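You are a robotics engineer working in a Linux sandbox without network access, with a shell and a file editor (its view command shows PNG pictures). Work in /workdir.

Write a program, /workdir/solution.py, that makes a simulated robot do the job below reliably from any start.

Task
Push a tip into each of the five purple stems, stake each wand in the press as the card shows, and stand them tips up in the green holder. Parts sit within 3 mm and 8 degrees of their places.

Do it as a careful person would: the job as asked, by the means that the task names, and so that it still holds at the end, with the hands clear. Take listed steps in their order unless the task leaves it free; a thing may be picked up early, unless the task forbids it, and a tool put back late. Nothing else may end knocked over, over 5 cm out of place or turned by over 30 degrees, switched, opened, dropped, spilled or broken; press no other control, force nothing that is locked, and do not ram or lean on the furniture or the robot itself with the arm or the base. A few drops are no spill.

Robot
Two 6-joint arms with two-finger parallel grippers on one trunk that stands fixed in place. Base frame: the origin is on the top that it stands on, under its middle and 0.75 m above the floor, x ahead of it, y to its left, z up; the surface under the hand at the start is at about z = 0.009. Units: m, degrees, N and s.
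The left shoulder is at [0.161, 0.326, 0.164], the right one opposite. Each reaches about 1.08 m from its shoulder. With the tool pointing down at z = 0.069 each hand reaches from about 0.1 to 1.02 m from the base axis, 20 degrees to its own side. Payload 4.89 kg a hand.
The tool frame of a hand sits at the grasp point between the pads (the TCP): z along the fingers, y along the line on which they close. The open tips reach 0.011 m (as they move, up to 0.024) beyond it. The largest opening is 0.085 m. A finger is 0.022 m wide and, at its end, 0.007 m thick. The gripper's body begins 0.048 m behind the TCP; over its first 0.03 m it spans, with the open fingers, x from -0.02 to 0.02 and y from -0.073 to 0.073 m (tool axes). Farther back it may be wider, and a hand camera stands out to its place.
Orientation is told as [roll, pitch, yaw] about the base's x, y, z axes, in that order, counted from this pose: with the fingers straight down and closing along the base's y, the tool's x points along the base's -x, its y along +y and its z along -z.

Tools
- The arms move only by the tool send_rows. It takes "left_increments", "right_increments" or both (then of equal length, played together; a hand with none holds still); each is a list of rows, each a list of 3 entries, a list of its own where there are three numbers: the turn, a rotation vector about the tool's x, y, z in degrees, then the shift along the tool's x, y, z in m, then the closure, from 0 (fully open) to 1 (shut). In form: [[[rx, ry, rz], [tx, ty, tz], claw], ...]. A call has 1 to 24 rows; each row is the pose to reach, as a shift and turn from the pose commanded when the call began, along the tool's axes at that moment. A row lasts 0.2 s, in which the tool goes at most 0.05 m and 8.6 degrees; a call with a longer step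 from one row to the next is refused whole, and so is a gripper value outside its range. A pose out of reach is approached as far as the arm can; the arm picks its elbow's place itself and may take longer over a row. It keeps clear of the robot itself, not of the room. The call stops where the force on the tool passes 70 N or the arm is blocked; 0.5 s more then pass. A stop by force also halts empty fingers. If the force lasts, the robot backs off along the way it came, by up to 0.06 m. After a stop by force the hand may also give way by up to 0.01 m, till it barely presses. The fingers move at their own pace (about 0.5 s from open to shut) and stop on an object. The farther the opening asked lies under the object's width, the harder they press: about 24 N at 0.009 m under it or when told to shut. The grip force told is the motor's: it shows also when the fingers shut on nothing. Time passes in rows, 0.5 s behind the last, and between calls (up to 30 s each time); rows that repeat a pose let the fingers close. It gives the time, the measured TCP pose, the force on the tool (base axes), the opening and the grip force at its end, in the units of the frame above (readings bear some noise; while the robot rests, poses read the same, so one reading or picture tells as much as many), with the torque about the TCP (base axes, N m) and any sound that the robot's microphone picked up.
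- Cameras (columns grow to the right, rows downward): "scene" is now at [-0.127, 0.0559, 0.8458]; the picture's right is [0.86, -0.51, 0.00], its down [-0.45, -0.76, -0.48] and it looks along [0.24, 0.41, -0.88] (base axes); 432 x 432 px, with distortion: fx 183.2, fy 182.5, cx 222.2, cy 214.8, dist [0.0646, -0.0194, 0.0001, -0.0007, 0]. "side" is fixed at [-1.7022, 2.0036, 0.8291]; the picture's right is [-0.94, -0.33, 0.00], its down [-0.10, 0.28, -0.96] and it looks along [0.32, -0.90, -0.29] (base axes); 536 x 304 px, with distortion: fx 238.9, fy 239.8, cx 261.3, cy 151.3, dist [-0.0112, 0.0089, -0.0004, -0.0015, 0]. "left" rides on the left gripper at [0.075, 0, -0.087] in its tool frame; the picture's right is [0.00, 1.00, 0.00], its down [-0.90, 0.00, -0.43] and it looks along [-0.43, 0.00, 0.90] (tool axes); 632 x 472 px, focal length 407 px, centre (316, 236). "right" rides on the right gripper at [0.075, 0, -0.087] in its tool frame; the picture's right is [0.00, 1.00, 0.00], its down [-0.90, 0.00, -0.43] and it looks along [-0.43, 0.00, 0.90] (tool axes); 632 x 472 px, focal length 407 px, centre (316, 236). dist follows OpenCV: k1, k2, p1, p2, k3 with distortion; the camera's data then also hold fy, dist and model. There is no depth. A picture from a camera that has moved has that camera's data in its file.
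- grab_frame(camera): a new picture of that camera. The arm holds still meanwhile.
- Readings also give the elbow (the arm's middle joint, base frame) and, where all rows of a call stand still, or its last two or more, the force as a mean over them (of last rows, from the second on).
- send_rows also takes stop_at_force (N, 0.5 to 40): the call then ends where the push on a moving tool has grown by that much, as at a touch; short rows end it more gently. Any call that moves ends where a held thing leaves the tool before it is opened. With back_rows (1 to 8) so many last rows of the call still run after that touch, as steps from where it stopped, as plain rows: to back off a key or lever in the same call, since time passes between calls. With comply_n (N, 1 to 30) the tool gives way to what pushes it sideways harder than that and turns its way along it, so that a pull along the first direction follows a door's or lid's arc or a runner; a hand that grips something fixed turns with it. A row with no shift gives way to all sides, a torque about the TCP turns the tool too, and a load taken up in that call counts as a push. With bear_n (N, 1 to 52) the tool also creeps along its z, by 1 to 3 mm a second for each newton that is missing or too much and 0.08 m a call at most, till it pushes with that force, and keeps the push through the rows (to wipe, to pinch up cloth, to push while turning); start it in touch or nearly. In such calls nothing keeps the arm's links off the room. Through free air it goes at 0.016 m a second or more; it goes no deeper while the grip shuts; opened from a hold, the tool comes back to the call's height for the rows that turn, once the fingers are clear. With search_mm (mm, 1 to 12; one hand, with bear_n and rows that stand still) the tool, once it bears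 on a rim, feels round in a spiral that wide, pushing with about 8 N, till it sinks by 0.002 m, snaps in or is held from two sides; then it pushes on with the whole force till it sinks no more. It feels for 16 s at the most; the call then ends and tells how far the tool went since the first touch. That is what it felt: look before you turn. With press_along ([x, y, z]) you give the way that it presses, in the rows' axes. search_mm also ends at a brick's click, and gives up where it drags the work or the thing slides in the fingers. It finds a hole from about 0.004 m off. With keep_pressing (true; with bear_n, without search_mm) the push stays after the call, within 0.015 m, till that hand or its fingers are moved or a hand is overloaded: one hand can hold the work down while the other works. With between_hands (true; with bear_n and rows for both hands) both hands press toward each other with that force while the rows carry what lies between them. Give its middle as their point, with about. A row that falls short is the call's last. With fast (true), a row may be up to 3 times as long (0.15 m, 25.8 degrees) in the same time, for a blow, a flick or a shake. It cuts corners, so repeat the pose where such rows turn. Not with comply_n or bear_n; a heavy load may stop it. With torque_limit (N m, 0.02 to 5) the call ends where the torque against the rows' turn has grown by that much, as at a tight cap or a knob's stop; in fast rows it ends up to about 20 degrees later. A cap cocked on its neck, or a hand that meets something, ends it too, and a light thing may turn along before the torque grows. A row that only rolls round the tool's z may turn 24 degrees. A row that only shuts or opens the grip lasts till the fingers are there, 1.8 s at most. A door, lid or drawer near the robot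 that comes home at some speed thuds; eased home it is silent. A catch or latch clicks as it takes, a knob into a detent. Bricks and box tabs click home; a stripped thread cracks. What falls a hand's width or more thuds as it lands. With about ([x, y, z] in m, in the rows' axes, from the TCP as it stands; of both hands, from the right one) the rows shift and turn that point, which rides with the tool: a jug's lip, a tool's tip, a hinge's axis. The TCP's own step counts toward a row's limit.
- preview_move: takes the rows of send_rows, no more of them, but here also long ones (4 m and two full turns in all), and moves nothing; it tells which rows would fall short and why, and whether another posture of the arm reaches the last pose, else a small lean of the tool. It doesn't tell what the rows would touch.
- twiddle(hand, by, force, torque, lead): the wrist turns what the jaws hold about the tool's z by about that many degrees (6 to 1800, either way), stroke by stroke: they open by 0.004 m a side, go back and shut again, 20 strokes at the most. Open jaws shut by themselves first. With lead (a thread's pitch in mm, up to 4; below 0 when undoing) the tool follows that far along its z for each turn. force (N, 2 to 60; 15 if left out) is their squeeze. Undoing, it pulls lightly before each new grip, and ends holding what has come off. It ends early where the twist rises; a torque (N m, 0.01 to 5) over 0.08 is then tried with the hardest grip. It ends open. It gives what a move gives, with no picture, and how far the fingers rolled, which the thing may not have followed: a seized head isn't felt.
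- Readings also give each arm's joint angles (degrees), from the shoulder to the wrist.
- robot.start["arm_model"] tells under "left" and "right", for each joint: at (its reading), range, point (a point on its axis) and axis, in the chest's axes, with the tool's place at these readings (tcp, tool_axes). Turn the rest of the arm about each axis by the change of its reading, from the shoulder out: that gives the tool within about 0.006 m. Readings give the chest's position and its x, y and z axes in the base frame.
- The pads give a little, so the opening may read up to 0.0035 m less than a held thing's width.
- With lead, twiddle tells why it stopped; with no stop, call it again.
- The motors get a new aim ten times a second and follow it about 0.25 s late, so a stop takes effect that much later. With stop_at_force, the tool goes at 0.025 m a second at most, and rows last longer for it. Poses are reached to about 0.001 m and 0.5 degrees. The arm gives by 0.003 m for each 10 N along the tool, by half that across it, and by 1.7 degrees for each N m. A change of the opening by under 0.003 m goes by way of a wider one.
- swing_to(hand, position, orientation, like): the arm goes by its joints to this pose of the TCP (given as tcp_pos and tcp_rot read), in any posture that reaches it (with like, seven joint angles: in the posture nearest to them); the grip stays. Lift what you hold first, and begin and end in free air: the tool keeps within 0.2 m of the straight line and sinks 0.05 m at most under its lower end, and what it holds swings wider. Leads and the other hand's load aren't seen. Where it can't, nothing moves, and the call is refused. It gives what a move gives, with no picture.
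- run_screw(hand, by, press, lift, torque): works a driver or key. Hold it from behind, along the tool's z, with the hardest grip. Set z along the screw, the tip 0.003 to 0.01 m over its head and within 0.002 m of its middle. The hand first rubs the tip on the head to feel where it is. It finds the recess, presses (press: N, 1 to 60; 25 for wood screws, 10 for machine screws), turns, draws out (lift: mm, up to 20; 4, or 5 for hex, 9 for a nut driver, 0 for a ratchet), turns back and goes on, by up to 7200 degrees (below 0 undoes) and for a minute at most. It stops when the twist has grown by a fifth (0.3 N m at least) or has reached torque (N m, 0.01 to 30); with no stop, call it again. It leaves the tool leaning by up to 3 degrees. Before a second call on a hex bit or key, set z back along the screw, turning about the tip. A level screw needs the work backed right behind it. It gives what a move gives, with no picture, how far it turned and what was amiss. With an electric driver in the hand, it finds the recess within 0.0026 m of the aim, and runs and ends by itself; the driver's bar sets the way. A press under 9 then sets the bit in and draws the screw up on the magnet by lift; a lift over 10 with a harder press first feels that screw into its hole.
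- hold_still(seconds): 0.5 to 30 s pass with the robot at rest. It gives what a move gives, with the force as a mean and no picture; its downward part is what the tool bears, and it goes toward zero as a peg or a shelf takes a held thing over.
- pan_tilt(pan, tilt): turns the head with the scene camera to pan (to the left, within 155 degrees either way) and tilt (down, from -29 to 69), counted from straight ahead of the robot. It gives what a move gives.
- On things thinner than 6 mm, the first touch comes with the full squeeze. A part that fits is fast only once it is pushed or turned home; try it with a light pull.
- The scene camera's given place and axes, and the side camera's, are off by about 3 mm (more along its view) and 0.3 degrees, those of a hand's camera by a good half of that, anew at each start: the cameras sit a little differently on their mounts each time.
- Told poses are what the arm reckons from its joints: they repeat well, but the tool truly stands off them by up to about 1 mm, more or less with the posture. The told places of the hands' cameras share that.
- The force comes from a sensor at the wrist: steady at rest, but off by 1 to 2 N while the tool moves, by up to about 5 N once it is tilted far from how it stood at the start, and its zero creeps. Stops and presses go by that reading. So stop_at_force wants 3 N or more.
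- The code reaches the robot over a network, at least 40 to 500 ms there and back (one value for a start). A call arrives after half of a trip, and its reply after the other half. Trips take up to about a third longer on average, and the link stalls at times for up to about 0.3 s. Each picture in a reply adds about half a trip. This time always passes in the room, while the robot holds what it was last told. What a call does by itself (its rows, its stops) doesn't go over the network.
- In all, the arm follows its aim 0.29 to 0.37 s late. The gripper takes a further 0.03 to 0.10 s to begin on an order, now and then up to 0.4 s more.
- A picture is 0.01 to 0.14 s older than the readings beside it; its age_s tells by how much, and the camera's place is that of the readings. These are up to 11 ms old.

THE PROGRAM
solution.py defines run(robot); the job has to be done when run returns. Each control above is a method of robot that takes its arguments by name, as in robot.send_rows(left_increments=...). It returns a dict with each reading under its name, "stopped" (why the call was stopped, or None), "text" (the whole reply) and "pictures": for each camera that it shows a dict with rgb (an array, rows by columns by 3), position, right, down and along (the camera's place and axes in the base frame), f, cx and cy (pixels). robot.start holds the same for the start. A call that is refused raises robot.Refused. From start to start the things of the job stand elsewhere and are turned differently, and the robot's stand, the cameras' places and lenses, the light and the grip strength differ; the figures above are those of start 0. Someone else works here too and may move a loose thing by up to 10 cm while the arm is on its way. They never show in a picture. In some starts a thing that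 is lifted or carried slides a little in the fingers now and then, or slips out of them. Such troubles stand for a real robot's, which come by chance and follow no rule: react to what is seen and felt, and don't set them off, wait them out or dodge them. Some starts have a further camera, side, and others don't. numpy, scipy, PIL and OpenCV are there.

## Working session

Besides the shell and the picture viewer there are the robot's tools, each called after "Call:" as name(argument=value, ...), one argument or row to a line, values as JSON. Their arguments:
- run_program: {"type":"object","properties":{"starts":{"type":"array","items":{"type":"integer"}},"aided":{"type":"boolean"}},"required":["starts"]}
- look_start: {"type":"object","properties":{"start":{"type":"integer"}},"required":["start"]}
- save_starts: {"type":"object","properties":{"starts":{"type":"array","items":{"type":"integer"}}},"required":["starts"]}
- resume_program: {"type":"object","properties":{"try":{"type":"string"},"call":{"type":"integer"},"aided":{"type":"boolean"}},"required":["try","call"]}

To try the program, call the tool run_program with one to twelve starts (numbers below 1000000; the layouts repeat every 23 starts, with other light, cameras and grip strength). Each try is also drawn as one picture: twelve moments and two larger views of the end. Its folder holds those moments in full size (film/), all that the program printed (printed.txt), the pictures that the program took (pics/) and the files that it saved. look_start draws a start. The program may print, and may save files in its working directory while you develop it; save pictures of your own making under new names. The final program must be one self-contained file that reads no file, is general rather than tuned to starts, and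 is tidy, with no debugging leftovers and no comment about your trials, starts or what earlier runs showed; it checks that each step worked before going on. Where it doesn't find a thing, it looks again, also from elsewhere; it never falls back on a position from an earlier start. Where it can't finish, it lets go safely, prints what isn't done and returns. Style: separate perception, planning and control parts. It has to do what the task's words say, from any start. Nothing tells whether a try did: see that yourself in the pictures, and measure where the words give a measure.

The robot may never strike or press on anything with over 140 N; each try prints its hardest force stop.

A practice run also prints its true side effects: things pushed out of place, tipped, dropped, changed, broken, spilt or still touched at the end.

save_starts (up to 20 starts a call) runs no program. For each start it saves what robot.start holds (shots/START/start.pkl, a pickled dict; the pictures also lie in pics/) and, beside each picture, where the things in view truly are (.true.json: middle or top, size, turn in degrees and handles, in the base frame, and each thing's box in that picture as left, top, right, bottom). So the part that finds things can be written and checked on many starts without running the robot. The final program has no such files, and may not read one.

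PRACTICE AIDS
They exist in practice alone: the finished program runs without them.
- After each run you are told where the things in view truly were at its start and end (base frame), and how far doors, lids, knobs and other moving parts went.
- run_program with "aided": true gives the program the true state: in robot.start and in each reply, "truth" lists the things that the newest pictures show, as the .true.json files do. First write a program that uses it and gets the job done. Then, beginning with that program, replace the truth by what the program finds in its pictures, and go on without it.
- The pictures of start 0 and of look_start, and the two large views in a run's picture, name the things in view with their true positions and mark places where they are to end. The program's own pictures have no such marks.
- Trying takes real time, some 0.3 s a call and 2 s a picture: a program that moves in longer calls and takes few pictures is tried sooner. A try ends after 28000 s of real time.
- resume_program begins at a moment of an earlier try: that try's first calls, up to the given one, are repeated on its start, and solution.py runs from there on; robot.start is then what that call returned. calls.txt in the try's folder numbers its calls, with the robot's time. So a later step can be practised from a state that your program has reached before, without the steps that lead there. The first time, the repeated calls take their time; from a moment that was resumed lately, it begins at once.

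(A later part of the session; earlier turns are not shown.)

```bash
cd /workdir && python3 build.py && awk 'length>120' solution.py | wc -l && python3 -m pyflakes solution.py 2>&1 | head; cp solution.py v/final_b.py; cp -r src v/src_b; cat src/40_hand.py src/30_kin.py
```

```text
2350 lines
0
python3.13: No module named pyflakes
# ======================================================================
# Control
# ======================================================================

TIME_LIMIT = 4500  # seconds after which no new step is begun


class Setback(Exception):
    """A step didn't work; the job looks again and goes on from what it sees."""


class Slip(Setback):
    """The part has left the fingers."""


class DeadEnd(Setback):
    """No grip reaches the part as things stand now."""


def spaced(path, step, twist, eased=False):
    """Poses along the path that lie no more than the step and the twist apart."""
    costs = [max(norm(b.p - a.p) / step, norm((a.inverse() * b).rotvec()) / twist, 1e-9)
             for a, b in zip(path, path[1:])]
    marks = np.r_[0, np.cumsum(costs)]
    strides = np.ones(int(np.ceil(marks[-1])))
    if eased and marks[-1] > 0.2:
        strides = np.r_[0.4, strides[1:], 0.5, 0.2]
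    places = np.interp(np.cumsum(strides) / strides.sum() * marks[-1], marks, range(len(path)))
    return [between(path[k], path[k + 1], place - k) for place in places for k in [min(int(place), len(path) - 2)]]


class Hand:
    """One arm's hand: sends it along poses and keeps its last readings.

    Rows count from the commanded pose, which the robot doesn't tell and changes when it stops early. So aim is an
    estimate of it, and doubt the covariance of that estimate's shift and turn."""

    PLAY = np.diag([0.0005] * 3 + [np.radians(0.2)] * 3) ** 2

    def __init__(self, robot, side):
        self.robot, self.side, self.reply = robot, side, robot.start
        self.aim, self.doubt = self.pose, 0.1 * self.PLAY
        self.closure = float(np.clip(1 - self.gap / FULL_GAP, 0, 1))
        self.heard = ""

    def reading(self, name):
        return np.array(self.reply[f"{self.side}_{name}"], float)

    @property
    def pose(self):
        axes = Rotation.from_euler("xyz", self.reading("tcp_rot"), degrees=True).as_matrix() @ TOOL_DOWN
        return Pose(self.reading("tcp_pos"), axes)

    @property
    def gap(self):
        return float(np.clip(self.reading("finger_gap"), 0, FULL_GAP))

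    @property
    def force(self):
        return self.reading("force")

    @property
    def overdue(self):
        return self.reply["clock"] - self.robot.start["clock"] > TIME_LIMIT

    def send(self, poses, **options):
        """One row for each pose. Tells why the hand stopped early: "touch", "loss", "block" or "limit"; else None."""
        for first in range(0, len(poses), 24):
            start, batch = self.aim, poses[first:first + 24]
            steps = [start.inverse() * pose for pose in batch]
            rows = [[step.rotvec().tolist(), step.p.tolist(), self.closure] for step in steps]
            self.reply = self.robot.send_rows(**{self.side + "_increments": rows}, **options)
            self.heard += " ".join(line for line in self.reply["text"].splitlines() if line.startswith("heard"))
            self.aim, stopped = batch[-1], self.reply["stopped"]
            lever = np.block([[np.eye(3), np.cross(self.aim.p - start.p, np.eye(3))], [np.zeros((3, 3)), np.eye(3)]])
            self.doubt = lever @ self.doubt @ lever.T
            if stopped and "as was asked" in stopped:
                line = [pose for a, b in zip([start] + batch, batch) for pose in straight_line(a, b, 0.0001)]
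                self.aim = line[np.argmin(norm(np.array([pose.p for pose in line]) - self.pose.p))]
                self.doubt[:3, :3] += self.PLAY[:3, :3]
                return "touch"
            miss = self.aim.inverse() * self.pose
            if stopped or "out of reach" in self.reply["text"] or norm(miss.p) > 0.008 or norm(miss.rotvec()) > 4:
                log("STOP", stopped, self.force, self.pose.p - self.aim.p, [k for k in self.reply["text"].splitlines() if "reach" in k])  # dev
                self.aim, self.doubt = self.pose, 16 * self.PLAY
                return "limit" if not stopped else "loss" if "left the tool" in stopped else "block"
        return None

    def follow(self, legs, step=0.035):
        """Through free air along the legs, easing into and out of each, and to rest."""
        stop = self.send([pose for leg in legs for pose in spaced(leg, step, 8.0, eased=True)] + [legs[-1][-1]] * 2)
        return stop or self.correct_aim()

    def correct_aim(self):
        """Draws the estimate toward the pose in which the hand has come to rest in free air."""
        pose, gain = self.pose, self.doubt @ np.linalg.inv(self.doubt + self.PLAY)
        error = gain @ np.r_[pose.p - self.aim.p, Rotation.from_matrix(pose.R @ self.aim.R.T).as_rotvec()]
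        log("   aim", ((pose.p - self.aim.p) * 1000).round(2), Rotation.from_matrix(pose.R @ self.aim.R.T).as_rotvec(degrees=True).round(2), (error[:3] * 1000).round(2))  # dev
        self.aim = Pose(self.aim.p + error[:3], Rotation.from_rotvec(error[3:]).as_matrix() @ self.aim.R)
        self.doubt -= gain @ self.doubt

    def move(self, pose, step=0.012, rest=0, **options):
        """Straight to the pose, by no more than the step in a row, with some rows of rest at the end."""
        return self.send(spaced([self.aim, pose], step, 4.0) + [pose] * rest, **options)

    def shift(self, shift, **options):
        return self.move(self.aim.shifted(shift), **options)

    def grip(self, *gaps):
        """Sets the opening to each of the gaps in turn."""
        rows = [[[0, 0, 0], [0, 0, 0], 1 - gap / FULL_GAP] for gap in gaps]
        self.reply, self.closure = self.robot.send_rows(**{self.side + "_increments": rows}), rows[-1][-1]

    def squeeze(self):
        self.grip(0, 0)

    def nip(self):
        """Closes step by step till the fingers press gently on something."""
        for gap in np.r_[np.arange(self.gap - 0.0035, 0.0035, -0.0035), 0]:
            self.grip(gap, gap)
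            if self.reading("grasp_force") > 4:
                break

    def pinch(self, width, opening):
        """Holds a thin part lightly, so that it doesn't jump. The fingers were shut, and come from the opening."""
        self.grip(width - 0.0007, width - 0.0007)
        if self.reading("grasp_force") < 2:
            self.grip(opening)
            self.grip(width - 0.001, width - 0.001)


# ======================================================================
# Planning
# ======================================================================

HOVER = 0.045  # how far above a part the hand stops to look at it


class ArmModel:
    """Kinematics of one arm, elbow up and wrist down. Joint angles are in radians."""

    LOW = np.radians([-165, -85, 12, -55, 18, -172])
    HIGH = np.radians([165, 95, 157.5, 262, 162, 172])

    def __init__(self, model, chest):
        point = np.array(model["point"]) + chest
        tcp = np.array(model["tcp"]) + chest
        hinge = np.array(model["axis"][1])

        def in_plane(v):
            return norm(v - (v @ hinge) * hinge)

        self.base = point[0]
        self.shoulder_offset = abs((point[1] - point[0]) @ hinge)
        self.wrist_offset = abs((point[5] - point[0]) @ hinge)
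        self.upper = in_plane(point[3] - point[1])
        self.fore = in_plane(point[4] - point[3])
        self.wrist = abs((tcp - point[5]) @ np.array(model["axis"][5]))
        self.tool = abs((tcp - point[5]) @ np.array(model["axis"][6]))

    def _chain(self, q):
        out = np.array([np.cos(q[0]), np.sin(q[0]), 0.0])
        left = np.array([-out[1], out[0], 0.0])
        elbow = self.base + self.upper * (np.sin(q[1]) * out + np.cos(q[1]) * Z)
        wrist = elbow + self.fore * (np.sin(q[1] + q[2]) * out + np.cos(q[1] + q[2]) * Z)
        dip = q[1] + q[2] - q[3]
        link = np.cos(dip) * out - np.sin(dip) * Z
        centre = wrist - self.wrist_offset * left + self.wrist * link
        z = -np.sin(q[4]) * (np.sin(dip) * out + np.cos(dip) * Z) - np.cos(q[4]) * left
        x = np.sin(q[5]) * np.cross(z, link) - np.cos(q[5]) * link
        return left, elbow, wrist, centre, Pose(centre + self.tool * z, np.c_[x, np.cross(z, x), z])

    def pose(self, q):
        return self._chain(q)[-1]

    def joints(self, pose):
        """The joint angles that give the pose, or None."""
        z = pose.R[:, 2]
        centre = pose.p - self.tool * z - self.base
        radius = norm(centre[:2])
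        if radius < self.wrist_offset + 0.02:
            return None
        pan = np.arctan2(centre[1], centre[0]) + np.arcsin(self.wrist_offset / radius)
        out = np.array([np.cos(pan), np.sin(pan), 0.0])
        dip = (np.arctan2(-z @ out, -z[2]) + np.pi) % (2 * np.pi) - np.pi
        link = np.cos(dip) * out - np.sin(dip) * Z
        far, high = (centre - self.wrist * link) @ out, centre[2] - self.wrist * link[2]
        cosine = (far ** 2 + high ** 2 - self.upper ** 2 - self.fore ** 2) / (2 * self.upper * self.fore)
        if abs(cosine) > 1:
            return None
        elbow = np.arccos(cosine)
        lift = np.arctan2(far, high) - np.arctan2(self.fore * np.sin(elbow), self.upper + self.fore * cosine)
        bend = np.arccos(np.clip(z[0] * out[1] - z[1] * out[0], -1, 1))
        roll = np.arctan2(-pose.R[:, 1] @ link, -pose.R[:, 0] @ link)
        q = np.array([pan, lift, elbow, lift + elbow - dip, bend, roll])
        return q if np.all((q > self.LOW) & (q < self.HIGH)) else None

    def links(self, q):
        """Capsules (start, end, radius) from the arm's foot to its flange."""
        left, elbow, wrist, centre, pose = self._chain(q)
        side = -self.shoulder_offset * left
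        bend = wrist - self.wrist_offset * left
        return [(self.base * [1, 1, 0], self.base - 0.09 * Z, 0.074),
                (self.base, self.base + 1.03 * side, 0.062),
                (self.base + side, elbow + side, 0.050),
                (elbow + 1.1 * side, elbow, 0.058),
                (elbow, wrist, 0.042),
                (wrist + 0.01 * left, bend, 0.045),
                (bend + 0.2 * (bend - centre), centre, 0.045),
                (centre - 0.02 * pose.R[:, 2], centre + 0.07 * pose.R[:, 2], 0.043)]


@functools.lru_cache(256)
def finger_points(gap):
    """Points over both fingers, in the tool's frame."""
    end, inner = finger_reach(gap), gap / 2
    depths = np.r_[np.arange(0, 0.02, 0.0025), np.linspace(0.02, PAD_LEN, 5)]
    one = np.r_[lattice(np.linspace(-PAD_HALF, PAD_HALF, 7), [inner, inner + PAD_THICK], end - depths),
                lattice(np.linspace(-0.007, 0.007, 4), [inner + 0.013], end - 0.006 - depths)]
    return np.r_[one, one * [1, -1, 1]]


@functools.lru_cache(256)
def body_spheres(gap):
    """Spheres (x, y, z, radius) over the finger linkage, the body and the camera, in the tool's frame."""
    end, inner = finger_reach(gap), gap / 2
    knuckle = (0.056 + 0.11 * gap, -0.067 - 0.28 * gap)
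    outer_link = np.linspace((inner + 0.025, end - 0.050), knuckle, 7)
    inner_link = np.linspace((inner + 0.008, end - 0.044), (0.013, -0.077), 7)
    spheres = []
    for link in (outer_link, inner_link):
        for k, (y, z) in enumerate(link):
            half = 0.008 if k < 2 else 0.013
            spheres += [(x, side * y, z, 0.009) for x in (-half, 0, half) for side in (-1, 1)]
    spheres += [(0, y, -0.068, 0.022) for y in (-0.018, 0, 0.018)]
    spheres += [(0.022 * heading(a)[0], 0.022 * heading(a)[1], -0.112, 0.019) for a in range(0, 360, 45)]
    spheres += [(0, 0, z, 0.040) for z in (-0.13, -0.15)]
    spheres += [(-0.046, y, z, 0.016) for y in (-0.008, 0.008) for z in (-0.092, -0.113)]
    spheres += [(0.082, y, -0.099, 0.021) for y in (-0.012, 0.012)] + [(0.052, 0, -0.113, 0.014)]
    return np.array(spheres)


def capsule_spheres(capsules):
    return np.concatenate([np.c_[np.linspace(a, b, n), np.full(n, r)]
                           for a, b, r in capsules for n in [2 + int(norm(b - a) / r)]])


class Capsules:
    def __init__(self, capsules):
        self.starts, self.ends, self.radii = (np.array(part, float) for part in zip(*capsules))

    def distance(self, points):
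        middle = points.mean(0)
        rough = segment_distance(middle[None], self.starts, self.ends)[0] - self.radii
        near = rough <= max(norm(points - middle).max() + 0.05, rough.min())
        return (segment_distance(points, self.starts[near], self.ends[near]) - self.radii[near]).min(1)


def part_capsules(rod, length):
    """Capsules round a tip, a stem or a wand, told apart by their length."""
    if length == TIP_LEN:
        return [(rod.at(HEAD_R), rod.at(length - HEAD_R), HEAD_R)]
    return [(rod.at(0.005), rod.at(CAP_LEN - 0.005), CAP_R + 0.001), (rod.at(CAP_LEN), rod.at(length - 0.002), SHAFT_R)]


class Obstacles:
    """The station, the card, the loose parts and the rest of the robot, as a distance field."""

    def __init__(self, station, card, capsules=()):
        self.station = station
        boxes = press_boxes() + ROOM_BOXES
        for y in RACK_Y.values():
            boxes.append((*RACK_X, y - RACK_HALF, y + RACK_HALF, 0, RACK_TOP))
            boxes.append((RACK_X[0] - 0.024, RACK_X[1] + 0.024, y - 0.012, y + 0.012, 0, 0.002))
            boxes.append((RACK_X[0] - 0.018, RACK_X[1] + 0.018, y - 0.005, y + 0.005, 0, 0.005))
        self.boxes = np.array(boxes, float)
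        self.capsules = Capsules(press_tubes(station) + list(capsules))
        self.card_face = card * Pose(np.zeros(3), turn(Y, angle_between(Z, (CARD_RISE[0], 0, CARD_RISE[1]))))
        self.card_box = np.array([[-0.002, 0.06, -CARD_HALF - 0.005, CARD_HALF + 0.005, 0, norm(CARD_RISE) + 0.004]])

    def distance(self, points):
        local = self.station.local(points)
        middle = local.mean(0)
        rough = box_distance(middle[None], self.boxes)[0]
        near = rough <= max(norm(local - middle).max() + 0.05, rough.min())
        return np.minimum.reduce([box_distance(local, self.boxes[near]).min(1), self.capsules.distance(points),
                                  box_distance(self.card_face.local(points), self.card_box)[:, 0]])


class Planner:
    """Judges poses and finds ways for one arm among given obstacles."""

    BODY_MARGIN, ARM_MARGIN, SHOULDER_MARGIN = 0.003, 0.012, 0.026

    def __init__(self, arm, obstacles, gap, load=(), caution=0.0):
        self.arm, self.obstacles, self.guard = arm, obstacles, self.SHOULDER_MARGIN + caution
        self.fingers, self.body = finger_points(gap), body_spheres(gap)
        self.load = capsule_spheres(load) if load else None

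    def rooms(self, pose):
        """The least room round the fingers, and round the rest of hand and arm; below zero where it can't be."""
        q = self.arm.joints(pose)
        if q is None:
            return -1.0, -1.0
        body, radii = pose.apply(self.body[:, :3]), self.body[:, 3]
        room = (self.obstacles.distance(body) - radii).min() - self.BODY_MARGIN
        if room < -0.004:
            return room, room
        fingers, links = pose.apply(self.fingers), self.arm.links(q)
        limb = capsule_spheres(links[3:])
        return self.obstacles.distance(fingers).min(), min(
            room,
            (self.obstacles.distance(limb[:, :3]) - limb[:, 3]).min() - self.ARM_MARGIN,
            (Capsules(links[3:5]).distance(body) - radii).min() - self.ARM_MARGIN,
            (Capsules(links[:3]).distance(body) - radii).min() - self.guard,
            Capsules(links[:3]).distance(fingers).min() - self.guard)

    def load_room(self, pose):
        if self.load is None:
            return np.inf
        return (self.obstacles.distance(pose.apply(self.load[:, :3])) - self.load[:, 3]).min()

    def clearance(self, pose):
        return min(*self.rooms(pose), self.load_room(pose))

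    def fitting(self, poses):
        """Those of the poses in which the corners of the pads are free; a quick first test."""
        corners = self.fingers[np.abs(self.fingers[:, 0]) == PAD_HALF][::13]
        rooms = self.obstacles.distance(np.concatenate([pose.apply(corners) for pose in poses])) if poses else []
        return list(itertools.compress(poses, np.reshape(rooms, (-1, len(corners))).min(1) > 0.001))

    def strain(self, pose):
        """Zero in a comfortable posture, about one for each joint at its limit."""
        q = self.arm.joints(pose)
        slack = np.degrees(np.minimum(q - self.arm.LOW, self.arm.HIGH - q))
        return float((np.clip(1 - slack / [20, 15, 8, 15, 25, 12], 0, 1) ** 2).sum())

    def cost(self, pose, way=Z):
        """How awkward it is to come to the pose from this direction; infinite where that can't be done."""
        rooms, strain = np.full(2, np.inf), 0.0
        for share in (0, 1, 0.25, 0.6):
            stop = raised(pose, share * HOVER, way)
            rooms = np.minimum(rooms, self.rooms(stop))
            if rooms.min() < 0.001:
                return np.inf
            strain = max(strain, self.strain(stop))
        return 1.5 * (np.clip(1 - rooms / (0.005, 0.008), 0, 1) ** 2).sum() + strain

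    def approach(self, pose, aslant):
        """The cost of coming to the pose and the direction for it: from above, or else aslant where that is allowed."""
        cost, back = self.cost(pose), -pose.R[:, 2]
        if cost < np.inf or not aslant or min(self.rooms(pose)) < 0.001:
            return cost, Z
        ways = (back, back + Z, back * (1, 1, 0.3))
        return min(((self.cost(pose, way) + 0.5, way) for way in ways), key=lambda pair: pair[0])

    def travel(self, start, goal):
        """The cost of the joints' way between two poses."""
        q0, q1 = self.arm.joints(start), self.arm.joints(goal)
        return 0.0 if q0 is None else 0.1 * norm(q1 - q0)

    def lookouts(self, target, bearing, tilt, distance):
        """Free poses from which the camera sees the target from about this bearing and tilt, the nearest first."""
        changes = lattice(range(-45, 46, 15), (0, -10, 10, -20), (0, 0.04, 0.08))
        for swing, lean, back in changes[np.argsort(np.abs(changes) @ (1, 1.6, 450), kind="stable")]:
            pose = camera_pose(target, bearing + swing, tilt + lean, distance + back)
            if self.clearance(pose) > 0.012 and self.strain(pose) < 0.5:
                yield pose

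    def _free(self, poses, margin):
        """Whether the arm gets along the poses smoothly and with this much room."""
        if any(self.clearance(poses[k]) < margin for k in sorted(range(len(poses)), key=lambda k: k % 8)):
            return False
        joints = [self.arm.joints(pose) for pose in poses]
        return all(q is not None for q in joints) and np.degrees(np.abs(np.diff(joints, axis=0))).max() < 12

    def _swing(self, start, goal, margin):
        """Free poses from start to goal, turned as the joints would turn them, in a line or in an arc; or None."""
        q0, q1 = self.arm.joints(start), self.arm.joints(goal)
        steps = max(norm(goal.p - start.p) / 0.008, np.degrees(np.abs(q1 - q0)).max() / 2.5)
        shares = np.linspace(0, 1, 2 + int(steps))
        arc = [self.arm.pose(q0 + share * (q1 - q0)) for share in shares]
        line = [Pose(start.p + share * (goal.p - start.p), pose.R) for share, pose in zip(shares, arc)]
        arc = [Pose(np.r_[a.p[:2], max(a.p[2], b.p[2])], a.R) for a, b in zip(arc, line)]
        return next((poses for poses in (line, arc) if self._free(poses, margin)), None)

    def _retreats(self, pose, tightest):
        """Straight legs from the pose to where there is more room; they pass things as widely as can be."""
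        slopes = [unit(heading(angle) + rise * Z) for angle in range(0, 360, 45) for rise in (0.2, 1.5)]
        ends = [pose.shifted(far * way) for way in [Z, -pose.R[:, 2]] + slopes for far in (0.03, 0.08)]
        ends.sort(key=self.clearance, reverse=True)
        legs = [straight_line(pose, end, 0.003) for end in ends if self.clearance(end) > 0.004]
        for margin in np.linspace(min(self.clearance(pose) - 0.001, 0.009), tightest, 4):
            free = list(itertools.islice((leg for leg in legs if self._free(leg, margin)), 4))
            if free:
                return free
        return []

    def _detour(self, outs, ins):
        """Legs out along one retreat and in along another, by way of poses picked by chance; or None."""
        chance = np.random.default_rng(0)
        trees = [[leg] for leg in outs], [[leg] for leg in ins]
        q0, q1 = (self.arm.joints(legs[0][-1]) for legs in (outs, ins))
        for tried in range(400):
            via = self.arm.pose(q0 + chance.random() * (q1 - q0) + chance.normal(0, 0.15 + tried / 1000, 6))
            if self.clearance(via) < 0.012:
                continue
            ways = []
            for tree in trees:
                for legs in sorted(tree, key=lambda legs: self.travel(legs[-1][-1], via))[:2]:
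                    swing = self._swing(legs[-1][-1], via, min(self.clearance(legs[-1][-1]) - 0.001, 0.009))
                    if swing:
                        tree.append(legs + [swing])
                        ways.append(tree[-1])
                        break
            if len(ways) == 2:
                return ways[0] + [leg[::-1] for leg in ways[1][::-1]]
        return None

    def way(self, start, goal):
        """Legs of poses from start to goal: up, across and down, no higher than needed. None if there is no way."""
        low, top = sorted((start.p[2], goal.p[2]))
        levels = [low] + [top + rise for rise in (0, 0.02, 0.04, 0.07, 0.10, 0.14, 0.19, 0.25)]
        tightest = {start: min(self.clearance(start) - 0.001, 0.0), goal: -0.001}

        @functools.lru_cache(None)
        def rising(pose, level, margin):
            leg = straight_line(pose, raised(pose, max(level - pose.p[2], 0)))
            return leg if self.clearance(leg[-1]) >= margin and self._free(leg, tightest[pose]) else None

        for margin, level in itertools.product((0.009, 0.004), levels):
            up, down = rising(start, level, margin), rising(goal, level, margin)
            swing = up and down and self._swing(up[-1], down[-1], margin)
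            if swing:
                return [up, swing, down[::-1]]
        outs, ins = (self._retreats(pose, tightest[pose]) for pose in (start, goal))
        return self._detour(outs, ins) if outs and ins else None


def raised(pose, rise, way=Z):
    """The pose so far above this one, or off it another way; a part between the fingers stays between them."""
    return pose.shifted(rise * unit(way - (way @ pose.R[:, 1]) * pose.R[:, 1]))


def carried(pose, rod, goal, hinge=None):
    """Where the pose gets to if it goes along with the rod to the goal, turned only about the hinge if there is one."""
    twist = np.cross(rod.axis, goal.axis)
    twist = twist if hinge is None else (twist @ hinge) * hinge
    axes = turn(twist, np.degrees(np.arctan2(norm(twist), rod.axis @ goal.axis)))
    return Pose(goal.foot + axes @ (pose.p - rod.foot), axes @ pose.R)


def probes(radius):
    """Level offsets at which to try a hole: none at first, then two rings."""
    return [np.zeros(3)] + [size * radius * heading(angle + 30 * size)
                            for size in (1, 2) for angle in range(0, 360, 60)]


def camera_pose(target, bearing, tilt, distance):
    """The tool's pose when its camera faces the target from this bearing, so far tilted from the vertical."""
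    cos, sin = heading(tilt)[:2]
    along, right = -sin * heading(bearing) - cos * Z, np.cross(heading(bearing), Z)
    axes = np.c_[right, np.cross(along, right), along] @ CAMERA_MOUNT.R.T
    return Pose(target - distance * along - axes @ CAMERA_MOUNT.p, axes)
```

Call:
run_program(
  starts=[111,112,113,114,115,116,117,118,119,120],
)

```text
start 111: the program ran to its end; ended at 1094 s after 519 calls; force stops 0; side effects: none; picture: runs/052_start111/film.png
truly, at the start (base frame, m): purple stem middle [0.437, 0.777, 0.027], turned -58.0 degrees; purple stem middle [0.461, 0.866, 0.027], turned 161.0 degrees; purple stem middle [0.163, 0.869, 0.027], turned -153.0 degrees; purple stem middle [0.29, 0.696, 0.027], turned 46.0 degrees; purple stem middle [0.317, 0.861, 0.027], turned -152.0 degrees; doe foot tip middle [0.226, 0.825, 0.028], turned 90.0 degrees; doe foot tip middle [0.268, 0.825, 0.028], turned 90.0 degrees; doe foot tip middle [0.31, 0.825, 0.028], turned 90.0 degrees; doe foot tip middle [0.352, 0.825, 0.028], turned 90.0 degrees; doe foot tip middle [0.394, 0.825, 0.028], turned 90.0 degrees; batch press air lever middle [0.486, 0.27, 0.044], turned to 0.0 degrees (shut 90.0, open 0.0)
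truly, at the end (base frame, m): purple stem middle [0.226, 0.186, 0.038], turned 105.0 degrees; purple stem middle [0.352, 0.185, 0.038], turned 58.0 degrees; purple stem middle [0.31, 0.185, 0.038], turned -22.0 degrees; purple stem middle [0.394, 0.185, 0.038], turned 53.0 degrees; purple stem middle [0.268, 0.186, 0.038], turned 124.0 degrees; doe foot tip middle [0.226, 0.185, 0.073], turned -24.0 degrees; doe foot tip middle [0.394, 0.185, 0.073], turned 89.0 degrees; doe foot tip middle [0.352, 0.185, 0.073], turned -27.0 degrees; doe foot tip middle [0.31, 0.185, 0.073], turned -141.0 degrees; doe foot tip middle [0.268, 0.186, 0.073], turned 18.0 degrees; batch press air lever middle [0.486, 0.27, 0.044], turned to 0.0 degrees (shut 90.0, open 0.0); batch press trigger middle [0.213, 0.473, 0.035], slid to -0.0 (shut 0.0, open 0.003)
truly, parts that move: batch press air lever turns from 90 (shut) to 0 (open) degrees: 0 at the start, 0 to 0 on the way, 0 at the end; batch press trigger slides from 0 (shut) to 3 (open) mm: -0 at the start, -0 to 2.1 on the way, -0 at the end; second light switch rocker turns from -7 (shut) to 7 (open) degrees: 7 at the start, 7 to 7 on the way, 7 at the end; light switch rocker turns from -7 (shut) to 7 (open) degrees: 7 at the start, 7 to 7 on the way, 7 at the end; right staking pin slides from 0 (shut) to 6 (open) mm: -0 at the start, -0 to 5.2 on the way, -0 at the end; left staking pin slides from 0 (shut) to 6 (open) mm: -0 at the start, -0 to 5 on the way, -0 at the end
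Setback: the part slipped out of the fingers.
Setback: the part slipped out of the fingers.
Setback: the part slipped out of the fingers.
Setback: the fingers didn't get the part.
Setback: the part has slid in the fingers.
All five wands are staked and stand in the green holder.

start 112: the program ran to its end; ended at 1331 s after 588 calls; force stops 0; side effects: none; picture: runs/052_start112/film.png
truly, at the start (base frame, m): purple stem middle [0.46, 0.784, 0.009], turned 13.0 degrees; purple stem middle [0.364, 0.7, 0.027], turned 118.0 degrees; purple stem middle [0.481, 0.831, 0.027], turned -73.0 degrees; purple stem middle [0.226, 0.875, 0.027], turned -171.0 degrees; purple stem middle [0.177, 0.878, 0.009], turned -163.0 degrees; doe foot tip middle [0.226, 0.825, 0.028], turned 90.0 degrees; doe foot tip middle [0.268, 0.825, 0.028], turned 90.0 degrees; doe foot tip middle [0.31, 0.825, 0.028], turned 90.0 degrees; doe foot tip middle [0.352, 0.825, 0.028], turned 90.0 degrees; doe foot tip middle [0.394, 0.825, 0.028], turned 90.0 degrees; batch press air lever middle [0.486, 0.27, 0.044], turned to 0.0 degrees (shut 90.0, open 0.0)
truly, at the end (base frame, m): purple stem middle [0.394, 0.185, 0.038], turned -16.0 degrees; purple stem middle [0.226, 0.185, 0.038], turned 16.0 degrees; purple stem middle [0.268, 0.185, 0.038], turned -147.0 degrees; purple stem middle [0.31, 0.186, 0.038], turned 66.0 degrees; purple stem middle [0.352, 0.185, 0.038], turned -30.0 degrees; doe foot tip middle [0.226, 0.185, 0.073], turned -41.0 degrees; doe foot tip middle [0.394, 0.185, 0.073], turned 21.0 degrees; doe foot tip middle [0.352, 0.185, 0.073], turned 107.0 degrees; doe foot tip middle [0.31, 0.186, 0.073], turned -23.0 degrees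; doe foot tip middle [0.268, 0.185, 0.073], turned -1.0 degrees; batch press air lever middle [0.486, 0.27, 0.044], turned to 0.0 degrees (shut 90.0, open 0.0); batch press trigger middle [0.213, 0.473, 0.035], slid to -0.0 (shut 0.0, open 0.003)
truly, parts that move: batch press air lever turns from 90 (shut) to 0 (open) degrees: 0 at the start, 0 to 0 on the way, 0 at the end; light switch rocker turns from -7 (shut) to 7 (open) degrees: 7 at the start, 7 to 7 on the way, 7 at the end; second light switch rocker turns from -7 (shut) to 7 (open) degrees: 7 at the start, 7 to 7 on the way, 7 at the end; batch press trigger slides from 0 (shut) to 3 (open) mm: -0 at the start, -0 to 2.1 on the way, -0 at the end; right staking pin slides from 0 (shut) to 6 (open) mm: -0 at the start, -0 to 4.8 on the way, -0 at the end; left staking pin slides from 0 (shut) to 6 (open) mm: -0 at the start, -0 to 5.4 on the way, -0 at the end
Setback: the tip didn't snap home.
Setback: the fingers didn't get the part.
Setback: the fingers didn't get the part.
Setback: the part slipped out of the fingers.
Setback: the part slipped out of the fingers.
Setback: the part slipped out of the fingers.
All five wands are staked and stand in the green holder.

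start 113: the program ran to its end; ended at 886 s after 458 calls; force stops 0; side effects: none; picture: runs/052_start113/film.png
truly, at the start (base frame, m): purple stem middle [0.271, 0.658, 0.027], turned -32.0 degrees; purple stem middle [0.269, 0.827, 0.027], turned -2.0 degrees; purple stem middle [0.448, 0.803, 0.027], turned -83.0 degrees; purple stem middle [0.191, 0.732, 0.027], turned -20.0 degrees; doe foot tip middle [0.226, 0.775, 0.028], turned 90.0 degrees; doe foot tip middle [0.268, 0.775, 0.028], turned 90.0 degrees; doe foot tip middle [0.31, 0.775, 0.028], turned 90.0 degrees; batch press air lever middle [0.486, 0.22, 0.044], turned to 0.0 degrees (shut 90.0, open 0.0)
truly, at the end (base frame, m): purple stem middle [0.393, 0.135, 0.038], turned -34.0 degrees; purple stem middle [0.31, 0.135, 0.038], turned -74.0 degrees; purple stem middle [0.226, 0.136, 0.038], turned -56.0 degrees; purple stem middle [0.352, 0.135, 0.038], turned 125.0 degrees; purple stem middle [0.268, 0.136, 0.038], turned -109.0 degrees; doe foot tip middle [0.393, 0.135, 0.073], turned 78.0 degrees; doe foot tip middle [0.352, 0.135, 0.073], turned 38.0 degrees; doe foot tip middle [0.31, 0.135, 0.073], turned 32.0 degrees; doe foot tip middle [0.268, 0.136, 0.073], turned 35.0 degrees; doe foot tip middle [0.226, 0.136, 0.073], turned 2.0 degrees; batch press air lever middle [0.486, 0.22, 0.044], turned to 0.0 degrees (shut 90.0, open 0.0); batch press trigger middle [0.213, 0.423, 0.035], slid to -0.0 (shut 0.0, open 0.003)
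truly, parts that move: batch press air lever turns from 90 (shut) to 0 (open) degrees: 0 at the start, 0 to 0 on the way, 0 at the end; light switch rocker turns from -7 (shut) to 7 (open) degrees: 7 at the start, 7 to 7 on the way, 7 at the end; second light switch rocker turns from -7 (shut) to 7 (open) degrees: 7 at the start, 7 to 7 on the way, 7 at the end; right staking pin slides from 0 (shut) to 6 (open) mm: -0 at the start, -0 to 5 on the way, -0 at the end; batch press trigger slides from 0 (shut) to 3 (open) mm: -0 at the start, -0 to 2.5 on the way, -0 at the end; left staking pin slides from 0 (shut) to 6 (open) mm: -0 at the start, -0 to 5.2 on the way, -0 at the end
Setback: the cap doesn't go into the hole.
All five wands are staked and stand in the green holder.

start 114: the program ran to its end; ended at 1219 s after 561 calls; force stops 0; side effects: none; picture: runs/052_start114/film.png
truly, at the start (base frame, m): purple stem middle [0.466, 0.762, 0.027], turned -21.0 degrees; purple stem middle [0.244, 0.876, 0.027], turned -139.0 degrees; purple stem middle [0.167, 0.857, 0.027], turned 165.0 degrees; purple stem middle [0.154, 0.695, 0.027], turned 54.0 degrees; doe foot tip middle [0.226, 0.825, 0.028], turned 90.0 degrees; doe foot tip middle [0.268, 0.825, 0.028], turned 90.0 degrees; doe foot tip middle [0.31, 0.825, 0.028], turned 90.0 degrees; doe foot tip middle [0.352, 0.825, 0.028], turned 90.0 degrees; doe foot tip middle [0.394, 0.825, 0.028], turned 90.0 degrees; batch press air lever middle [0.486, 0.27, 0.044], turned to 0.0 degrees (shut 90.0, open 0.0)
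truly, at the end (base frame, m): purple stem middle [0.352, 0.185, 0.038], turned 15.0 degrees; purple stem middle [0.227, 0.185, 0.038], turned 71.0 degrees; purple stem middle [0.269, 0.185, 0.038], turned 35.0 degrees; purple stem middle [0.31, 0.185, 0.038], turned 33.0 degrees; purple stem middle [0.394, 0.185, 0.038], turned -16.0 degrees; doe foot tip middle [0.394, 0.185, 0.073], turned 38.0 degrees; doe foot tip middle [0.352, 0.185, 0.073], turned 101.0 degrees; doe foot tip middle [0.31, 0.185, 0.073], turned -98.0 degrees; doe foot tip middle [0.268, 0.185, 0.073], turned -8.0 degrees; doe foot tip middle [0.226, 0.185, 0.073], turned -31.0 degrees; batch press air lever middle [0.486, 0.27, 0.044], turned to 0.0 degrees (shut 90.0, open 0.0); batch press trigger middle [0.213, 0.473, 0.035], slid to -0.0 (shut 0.0, open 0.003)
truly, parts that move: batch press air lever turns from 90 (shut) to 0 (open) degrees: 0 at the start, 0 to 0 on the way, 0 at the end; light switch rocker turns from -7 (shut) to 7 (open) degrees: 7 at the start, 7 to 7 on the way, 7 at the end; second light switch rocker turns from -7 (shut) to 7 (open) degrees: 7 at the start, 7 to 7 on the way, 7 at the end; right staking pin slides from 0 (shut) to 6 (open) mm: -0 at the start, -0 to 5.8 on the way, -0 at the end; batch press trigger slides from 0 (shut) to 3 (open) mm: -0 at the start, -0 to 2.3 on the way, -0 at the end; left staking pin slides from 0 (shut) to 6 (open) mm: -0 at the start, -0 to 5.4 on the way, -0 at the end
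Setback: the part slipped out of the fingers.
Setback: the part slipped out of the fingers.
Setback: the part slipped out of the fingers.
Setback: the part slipped out of the fingers.
Setback: the part slipped out of the fingers.
All five wands are staked and stand in the green holder.

start 115: the program ran to its end; ended at 807 s after 384 calls; force stops 0; side effects: none; picture: runs/052_start115/film.png
truly, at the start (base frame, m): purple stem middle [0.373, 0.891, 0.027], turned -157.0 degrees; purple stem middle [0.33, 0.879, 0.027], turned -133.0 degrees; purple stem middle [0.206, 0.727, 0.027], turned 147.0 degrees; purple stem middle [0.131, 0.817, 0.009], turned 93.0 degrees; purple stem middle [0.343, 0.783, 0.027], turned -85.0 degrees; doe foot tip middle [0.226, 0.825, 0.028], turned 90.0 degrees; doe foot tip middle [0.268, 0.825, 0.028], turned 90.0 degrees; doe foot tip middle [0.31, 0.825, 0.028], turned 90.0 degrees; doe foot tip middle [0.352, 0.825, 0.028], turned 90.0 degrees; doe foot tip middle [0.394, 0.825, 0.028], turned 90.0 degrees; batch press air lever middle [0.486, 0.27, 0.044], turned to 0.0 degrees (shut 90.0, open 0.0)
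truly, at the end (base frame, m): purple stem middle [0.31, 0.185, 0.038], turned 137.0 degrees; purple stem middle [0.268, 0.185, 0.038], turned 137.0 degrees; purple stem middle [0.352, 0.185, 0.038], turned 20.0 degrees; purple stem middle [0.394, 0.185, 0.038], turned 122.0 degrees; purple stem middle [0.226, 0.185, 0.038], turned 159.0 degrees; doe foot tip middle [0.394, 0.185, 0.073], turned 71.0 degrees; doe foot tip middle [0.352, 0.185, 0.073], turned -11.0 degrees; doe foot tip middle [0.31, 0.185, 0.073], turned 33.0 degrees; doe foot tip middle [0.268, 0.185, 0.073], turned 21.0 degrees; doe foot tip middle [0.226, 0.185, 0.073], turned -23.0 degrees; batch press air lever middle [0.486, 0.27, 0.044], turned to 0.0 degrees (shut 90.0, open 0.0); batch press trigger middle [0.213, 0.473, 0.035], slid to -0.0 (shut 0.0, open 0.003)
truly, parts that move: batch press air lever turns from 90 (shut) to 0 (open) degrees: 0 at the start, 0 to 0 on the way, 0 at the end; light switch rocker turns from -7 (shut) to 7 (open) degrees: 7 at the start, 7 to 7 on the way, 7 at the end; second light switch rocker turns from -7 (shut) to 7 (open) degrees: 7 at the start, 7 to 7 on the way, 7 at the end; right staking pin slides from 0 (shut) to 6 (open) mm: -0 at the start, -0 to 5.4 on the way, -0 at the end; batch press trigger slides from 0 (shut) to 3 (open) mm: -0 at the start, -0 to 2.1 on the way, -0 at the end; left staking pin slides from 0 (shut) to 6 (open) mm: -0 at the start, -0 to 5.2 on the way, -0 at the end
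All five wands are staked and stand in the green holder.

start 116: the program ran to its end; ended at 885 s after 393 calls; force stops 0; side effects: none; picture: runs/052_start116/film.png
truly, at the start (base frame, m): purple stem middle [0.452, 0.707, 0.027], turned 162.0 degrees; purple stem middle [0.292, 0.625, 0.027], turned -9.0 degrees; purple stem middle [0.162, 0.813, 0.027], turned 62.0 degrees; purple stem middle [0.416, 0.625, 0.027], turned 45.0 degrees; doe foot tip middle [0.31, 0.775, 0.028], turned 90.0 degrees; doe foot tip middle [0.352, 0.775, 0.028], turned 90.0 degrees; doe foot tip middle [0.394, 0.775, 0.028], turned 90.0 degrees; batch press air lever middle [0.486, 0.22, 0.044], turned to 0.0 degrees (shut 90.0, open 0.0); staking card middle [0.592, 0.638, 0.12], turned -93.0 degrees; second light switch rocker middle [0.686, 0.687, 0.443], turned to 7.0 degrees (shut -7.0, open 7.0); light switch rocker middle [0.686, 0.714, 0.443], turned to 7.0 degrees (shut -7.0, open 7.0)
truly, at the end (base frame, m): purple stem middle [0.352, 0.135, 0.038], turned 78.0 degrees; purple stem middle [0.394, 0.135, 0.038], turned 24.0 degrees; purple stem middle [0.268, 0.135, 0.038], turned -21.0 degrees; purple stem middle [0.226, 0.136, 0.038], turned 3.0 degrees; purple stem middle [0.31, 0.135, 0.038], turned -35.0 degrees; doe foot tip middle [0.394, 0.135, 0.073], turned 108.0 degrees; doe foot tip middle [0.352, 0.135, 0.073], turned -30.0 degrees; doe foot tip middle [0.31, 0.135, 0.073], turned -1.0 degrees; doe foot tip middle [0.268, 0.135, 0.073], turned 35.0 degrees; doe foot tip middle [0.226, 0.136, 0.073], turned -1.0 degrees; batch press air lever middle [0.486, 0.22, 0.044], turned to 0.0 degrees (shut 90.0, open 0.0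); batch press trigger middle [0.213, 0.423, 0.035], slid to -0.0 (shut 0.0, open 0.003)
truly, parts that move: batch press air lever turns from 90 (shut) to 0 (open) degrees: 0 at the start, 0 to 0 on the way, 0 at the end; second light switch rocker turns from -7 (shut) to 7 (open) degrees: 7 at the start, 7 to 7 on the way, 7 at the end; light switch rocker turns from -7 (shut) to 7 (open) degrees: 7 at the start, 7 to 7 on the way, 7 at the end; right staking pin slides from 0 (shut) to 6 (open) mm: -0 at the start, -0 to 5 on the way, -0 at the end; batch press trigger slides from 0 (shut) to 3 (open) mm: -0 at the start, -0 to 2.2 on the way, -0 at the end; left staking pin slides from 0 (shut) to 6 (open) mm: -0 at the start, -0 to 5.2 on the way, -0 at the end
All five wands are staked and stand in the green holder.

start 117: the program ran to its end; ended at 2113 s after 748 calls; force stops 0; side effects: none; picture: runs/052_start117/film.png
truly, at the start (base frame, m): purple stem middle [0.33, 0.285, 0.027], turned -170.0 degrees; purple stem middle [0.314, 0.306, 0.009], turned -72.0 degrees; purple stem middle [0.267, 0.454, 0.027], turned 0.0 degrees; purple stem middle [0.154, 0.337, 0.009], turned 107.0 degrees; purple stem middle [0.36, 0.492, 0.009], turned 178.0 degrees; batch press air lever middle [0.486, -0.13, 0.044], turned to 0.0 degrees (shut 90.0, open 0.0); staking card middle [0.575, 0.294, 0.12], turned -90.0 degrees; batch press trigger middle [0.213, 0.073, 0.035], slid to -0.0 (shut 0.0, open 0.003); second light switch rocker middle [0.686, 0.337, 0.443], turned to 7.0 degrees (shut -7.0, open 7.0); light switch rocker middle [0.686, 0.364, 0.443], turned to 7.0 degrees (shut -7.0, open 7.0)
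truly, at the end (base frame, m): purple stem middle [0.394, 0.355, 0.038], turned -155.0 degrees; purple stem middle [0.227, -0.215, 0.038], turned 165.0 degrees; purple stem middle [0.268, -0.216, 0.038], turned -103.0 degrees; purple stem middle [0.31, -0.215, 0.038], turned 23.0 degrees; purple stem middle [0.352, -0.215, 0.038], turned 79.0 degrees; doe foot tip middle [0.352, -0.215, 0.073], turned -103.0 degrees; doe foot tip middle [0.31, -0.215, 0.073], turned -14.0 degrees; doe foot tip middle [0.268, -0.216, 0.073], turned -9.0 degrees; doe foot tip middle [0.227, -0.215, 0.073], turned 20.0 degrees; batch press air lever middle [0.486, -0.13, 0.044], turned to 0.0 degrees (shut 90.0, open 0.0); batch press trigger middle [0.213, 0.073, 0.035], slid to -0.0 (shut 0.0, open 0.003)
truly, parts that move: batch press air lever turns from 90 (shut) to 0 (open) degrees: 0 at the start, 0 to 0 on the way, 0 at the end; batch press trigger slides from 0 (shut) to 3 (open) mm: -0 at the start, -0 to 2.2 on the way, -0 at the end; second light switch rocker turns from -7 (shut) to 7 (open) degrees: 7 at the start, 7 to 7 on the way, 7 at the end; light switch rocker turns from -7 (shut) to 7 (open) degrees: 7 at the start, 7 to 7 on the way, 7 at the end; left staking pin slides from 0 (shut) to 6 (open) mm: -0 at the start, -0 to 5.1 on the way, -0 at the end; right staking pin slides from 0 (shut) to 6 (open) mm: -0 at the start, -0 to 4.9 on the way, -0 at the end
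Setback: the part slipped out of the fingers.
Setback: the part slipped out of the fingers.
Setback: the tip didn't snap home.
Setback: the fingers didn't get the part.
Setback: the part slipped out of the fingers.
Setback: no grip reaches a part.
Setback: the fingers didn't get the part.
Setback: the part slipped out of the fingers.
Setback: the fingers didn't get the part.
Setback: the fingers didn't get the part.
Setback: the fingers didn't get the part.
Setback: the fingers didn't get the part.
Setback: no grip reaches a part.
Setback: the part has slid in the fingers.
Setback: the part slipped out of the fingers.
Setback: no grip reaches a part.
Setback: no grip reaches a part.
Not done: of five stems, 1 lack a tip, 1 aren't staked and 1 don't stand in the green holder.

start 118: the program ran to its end; ended at 756 s after 377 calls; force stops 0; side effects: none; picture: runs/052_start118/film.png
truly, at the start (base frame, m): purple stem middle [0.442, 0.735, 0.027], turned 20.0 degrees; purple stem middle [0.369, 0.833, 0.027], turned -158.0 degrees; doe foot tip middle [0.268, 0.775, 0.028], turned 90.0 degrees; doe foot tip middle [0.31, 0.775, 0.028], turned 90.0 degrees; doe foot tip middle [0.352, 0.775, 0.028], turned 90.0 degrees; doe foot tip middle [0.394, 0.775, 0.028], turned 90.0 degrees; left staking pin middle [0.25, 0.489, 0.046], slid to -0.0 (shut 0.0, open 0.006); batch press air lever middle [0.486, 0.22, 0.044], turned to 0.0 degrees (shut 90.0, open 0.0); right staking pin middle [0.25, 0.356, 0.046], slid to -0.0 (shut 0.0, open 0.006); staking card middle [0.579, 0.635, 0.12], turned -93.0 degrees; second light switch rocker middle [0.686, 0.687, 0.443], turned to 7.0 degrees (shut -7.0, open 7.0); light switch rocker middle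 [0.686, 0.714, 0.443], turned to 7.0 degrees (shut -7.0, open 7.0)
truly, at the end (base frame, m): purple stem middle [0.269, 0.135, 0.038], turned 35.0 degrees; purple stem middle [0.395, 0.135, 0.038], turned 21.0 degrees; purple stem middle [0.31, 0.135, 0.038], turned 175.0 degrees; purple stem middle [0.352, 0.135, 0.038], turned 94.0 degrees; purple stem middle [0.227, 0.135, 0.038], turned 126.0 degrees; doe foot tip middle [0.395, 0.135, 0.073], turned 62.0 degrees; doe foot tip middle [0.352, 0.135, 0.073], turned -32.0 degrees; doe foot tip middle [0.31, 0.135, 0.073], turned -4.0 degrees; doe foot tip middle [0.269, 0.135, 0.073], turned 7.0 degrees; doe foot tip middle [0.227, 0.135, 0.073], turned -18.0 degrees; batch press air lever middle [0.486, 0.22, 0.044], turned to 0.0 degrees (shut 90.0, open 0.0); batch press trigger middle [0.213, 0.423, 0.035], slid to -0.0 (shut 0.0, open 0.003)
truly, parts that move: left staking pin slides from 0 (shut) to 6 (open) mm: -0 at the start, -0 to 5 on the way, -0 at the end; batch press air lever turns from 90 (shut) to 0 (open) degrees: 0 at the start, 0 to 0 on the way, 0 at the end; right staking pin slides from 0 (shut) to 6 (open) mm: -0 at the start, -0 to 5 on the way, -0 at the end; second light switch rocker turns from -7 (shut) to 7 (open) degrees: 7 at the start, 7 to 7 on the way, 7 at the end; light switch rocker turns from -7 (shut) to 7 (open) degrees: 7 at the start, 7 to 7 on the way, 7 at the end; batch press trigger slides from 0 (shut) to 3 (open) mm: -0 at the start, -0 to 2 on the way, -0 at the end
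All five wands are staked and stand in the green holder.

start 119: the program ran to its end; ended at 877 s after 418 calls; force stops 0; side effects: none; picture: runs/052_start119/film.png
truly, at the start (base frame, m): purple stem middle [0.249, 0.696, 0.027], turned 39.0 degrees; purple stem middle [0.252, 0.784, 0.027], turned -128.0 degrees; batch press air lever middle [0.486, 0.17, 0.044], turned to 0.0 degrees (shut 90.0, open 0.0); staking card middle [0.54, 0.596, 0.12], turned -94.0 degrees; second light switch rocker middle [0.686, 0.637, 0.443], turned to 7.0 degrees (shut -7.0, open 7.0); light switch rocker middle [0.686, 0.664, 0.443], turned to 7.0 degrees (shut -7.0, open 7.0)
truly, at the end (base frame, m): purple stem middle [0.269, 0.085, 0.038], turned -164.0 degrees; purple stem middle [0.393, 0.085, 0.038], turned -14.0 degrees; purple stem middle [0.226, 0.085, 0.038], turned -109.0 degrees; purple stem middle [0.31, 0.085, 0.038], turned 180.0 degrees; purple stem middle [0.352, 0.085, 0.038], turned -119.0 degrees; doe foot tip middle [0.393, 0.085, 0.073], turned -78.0 degrees; doe foot tip middle [0.352, 0.085, 0.073], turned -32.0 degrees; doe foot tip middle [0.31, 0.085, 0.073], turned 54.0 degrees; doe foot tip middle [0.269, 0.085, 0.073], turned 50.0 degrees; doe foot tip middle [0.226, 0.085, 0.073], turned -27.0 degrees; batch press air lever middle [0.486, 0.17, 0.044], turned to 0.0 degrees (shut 90.0, open 0.0); batch press trigger middle [0.213, 0.373, 0.035], slid to -0.0 (shut 0.0, open 0.003)
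truly, parts that move: batch press air lever turns from 90 (shut) to 0 (open) degrees: 0 at the start, 0 to 0 on the way, 0 at the end; second light switch rocker turns from -7 (shut) to 7 (open) degrees: 7 at the start, 7 to 7 on the way, 7 at the end; light switch rocker turns from -7 (shut) to 7 (open) degrees: 7 at the start, 7 to 7 on the way, 7 at the end; right staking pin slides from 0 (shut) to 6 (open) mm: -0 at the start, -0 to 5.1 on the way, -0 at the end; batch press trigger slides from 0 (shut) to 3 (open) mm: -0 at the start, -0 to 2.3 on the way, -0 at the end; left staking pin slides from 0 (shut) to 6 (open) mm: -0 at the start, -0 to 5.1 on the way, -0 at the end
Setback: the part has slid in the fingers.
All five wands are staked and stand in the green holder.

start 120: the program ran to its end; ended at 852 s after 410 calls; force stops 0; side effects: none; picture: runs/052_start120/film.png
truly, at the start (base frame, m): purple stem middle [0.443, 0.454, 0.027], turned 11.0 degrees; purple stem middle [0.225, 0.316, 0.027], turned 94.0 degrees; purple stem middle [0.484, 0.321, 0.027], turned -90.0 degrees; purple stem middle [0.331, 0.258, 0.027], turned -59.0 degrees; purple stem middle [0.444, 0.32, 0.027], turned 72.0 degrees; batch press trigger middle [0.213, 0.073, 0.035], slid to -0.0 (shut 0.0, open 0.003); batch press air lever middle [0.486, -0.13, 0.044], turned to 0.0 degrees (shut 90.0, open 0.0); staking card middle [0.594, 0.295, 0.12], turned -90.0 degrees; second light switch rocker middle [0.686, 0.337, 0.443], turned to 7.0 degrees (shut -7.0, open 7.0); light switch rocker middle [0.686, 0.364, 0.443], turned to 7.0 degrees (shut -7.0, open 7.0)
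truly, at the end (base frame, m): purple stem middle [0.394, -0.216, 0.038], turned -141.0 degrees; purple stem middle [0.31, -0.215, 0.038], turned 33.0 degrees; purple stem middle [0.268, -0.215, 0.038], turned -162.0 degrees; purple stem middle [0.352, -0.215, 0.038], turned 91.0 degrees; purple stem middle [0.226, -0.215, 0.038], turned 18.0 degrees; doe foot tip middle [0.394, -0.216, 0.073], turned -109.0 degrees; doe foot tip middle [0.352, -0.215, 0.073], turned -123.0 degrees; doe foot tip middle [0.31, -0.215, 0.073], turned 0.0 degrees; doe foot tip middle [0.268, -0.215, 0.073], turned -11.0 degrees; doe foot tip middle [0.226, -0.215, 0.073], turned 22.0 degrees; batch press air lever middle [0.486, -0.13, 0.044], turned to 0.0 degrees (shut 90.0, open 0.0); batch press trigger middle [0.213, 0.073, 0.035], slid to -0.0 (shut 0.0, open 0.003)
truly, parts that move: batch press trigger slides from 0 (shut) to 3 (open) mm: -0 at the start, -0 to 2 on the way, -0 at the end; batch press air lever turns from 90 (shut) to 0 (open) degrees: 0 at the start, 0 to 0 on the way, 0 at the end; second light switch rocker turns from -7 (shut) to 7 (open) degrees: 7 at the start, 7 to 7 on the way, 7 at the end; light switch rocker turns from -7 (shut) to 7 (open) degrees: 7 at the start, 7 to 7 on the way, 7 at the end; right staking pin slides from 0 (shut) to 6 (open) mm: -0 at the start, -0 to 5.2 on the way, -0 at the end; left staking pin slides from 0 (shut) to 6 (open) mm: -0 at the start, -0 to 5.1 on the way, -0 at the end
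All five wands are staked and stand in the green holder.
```

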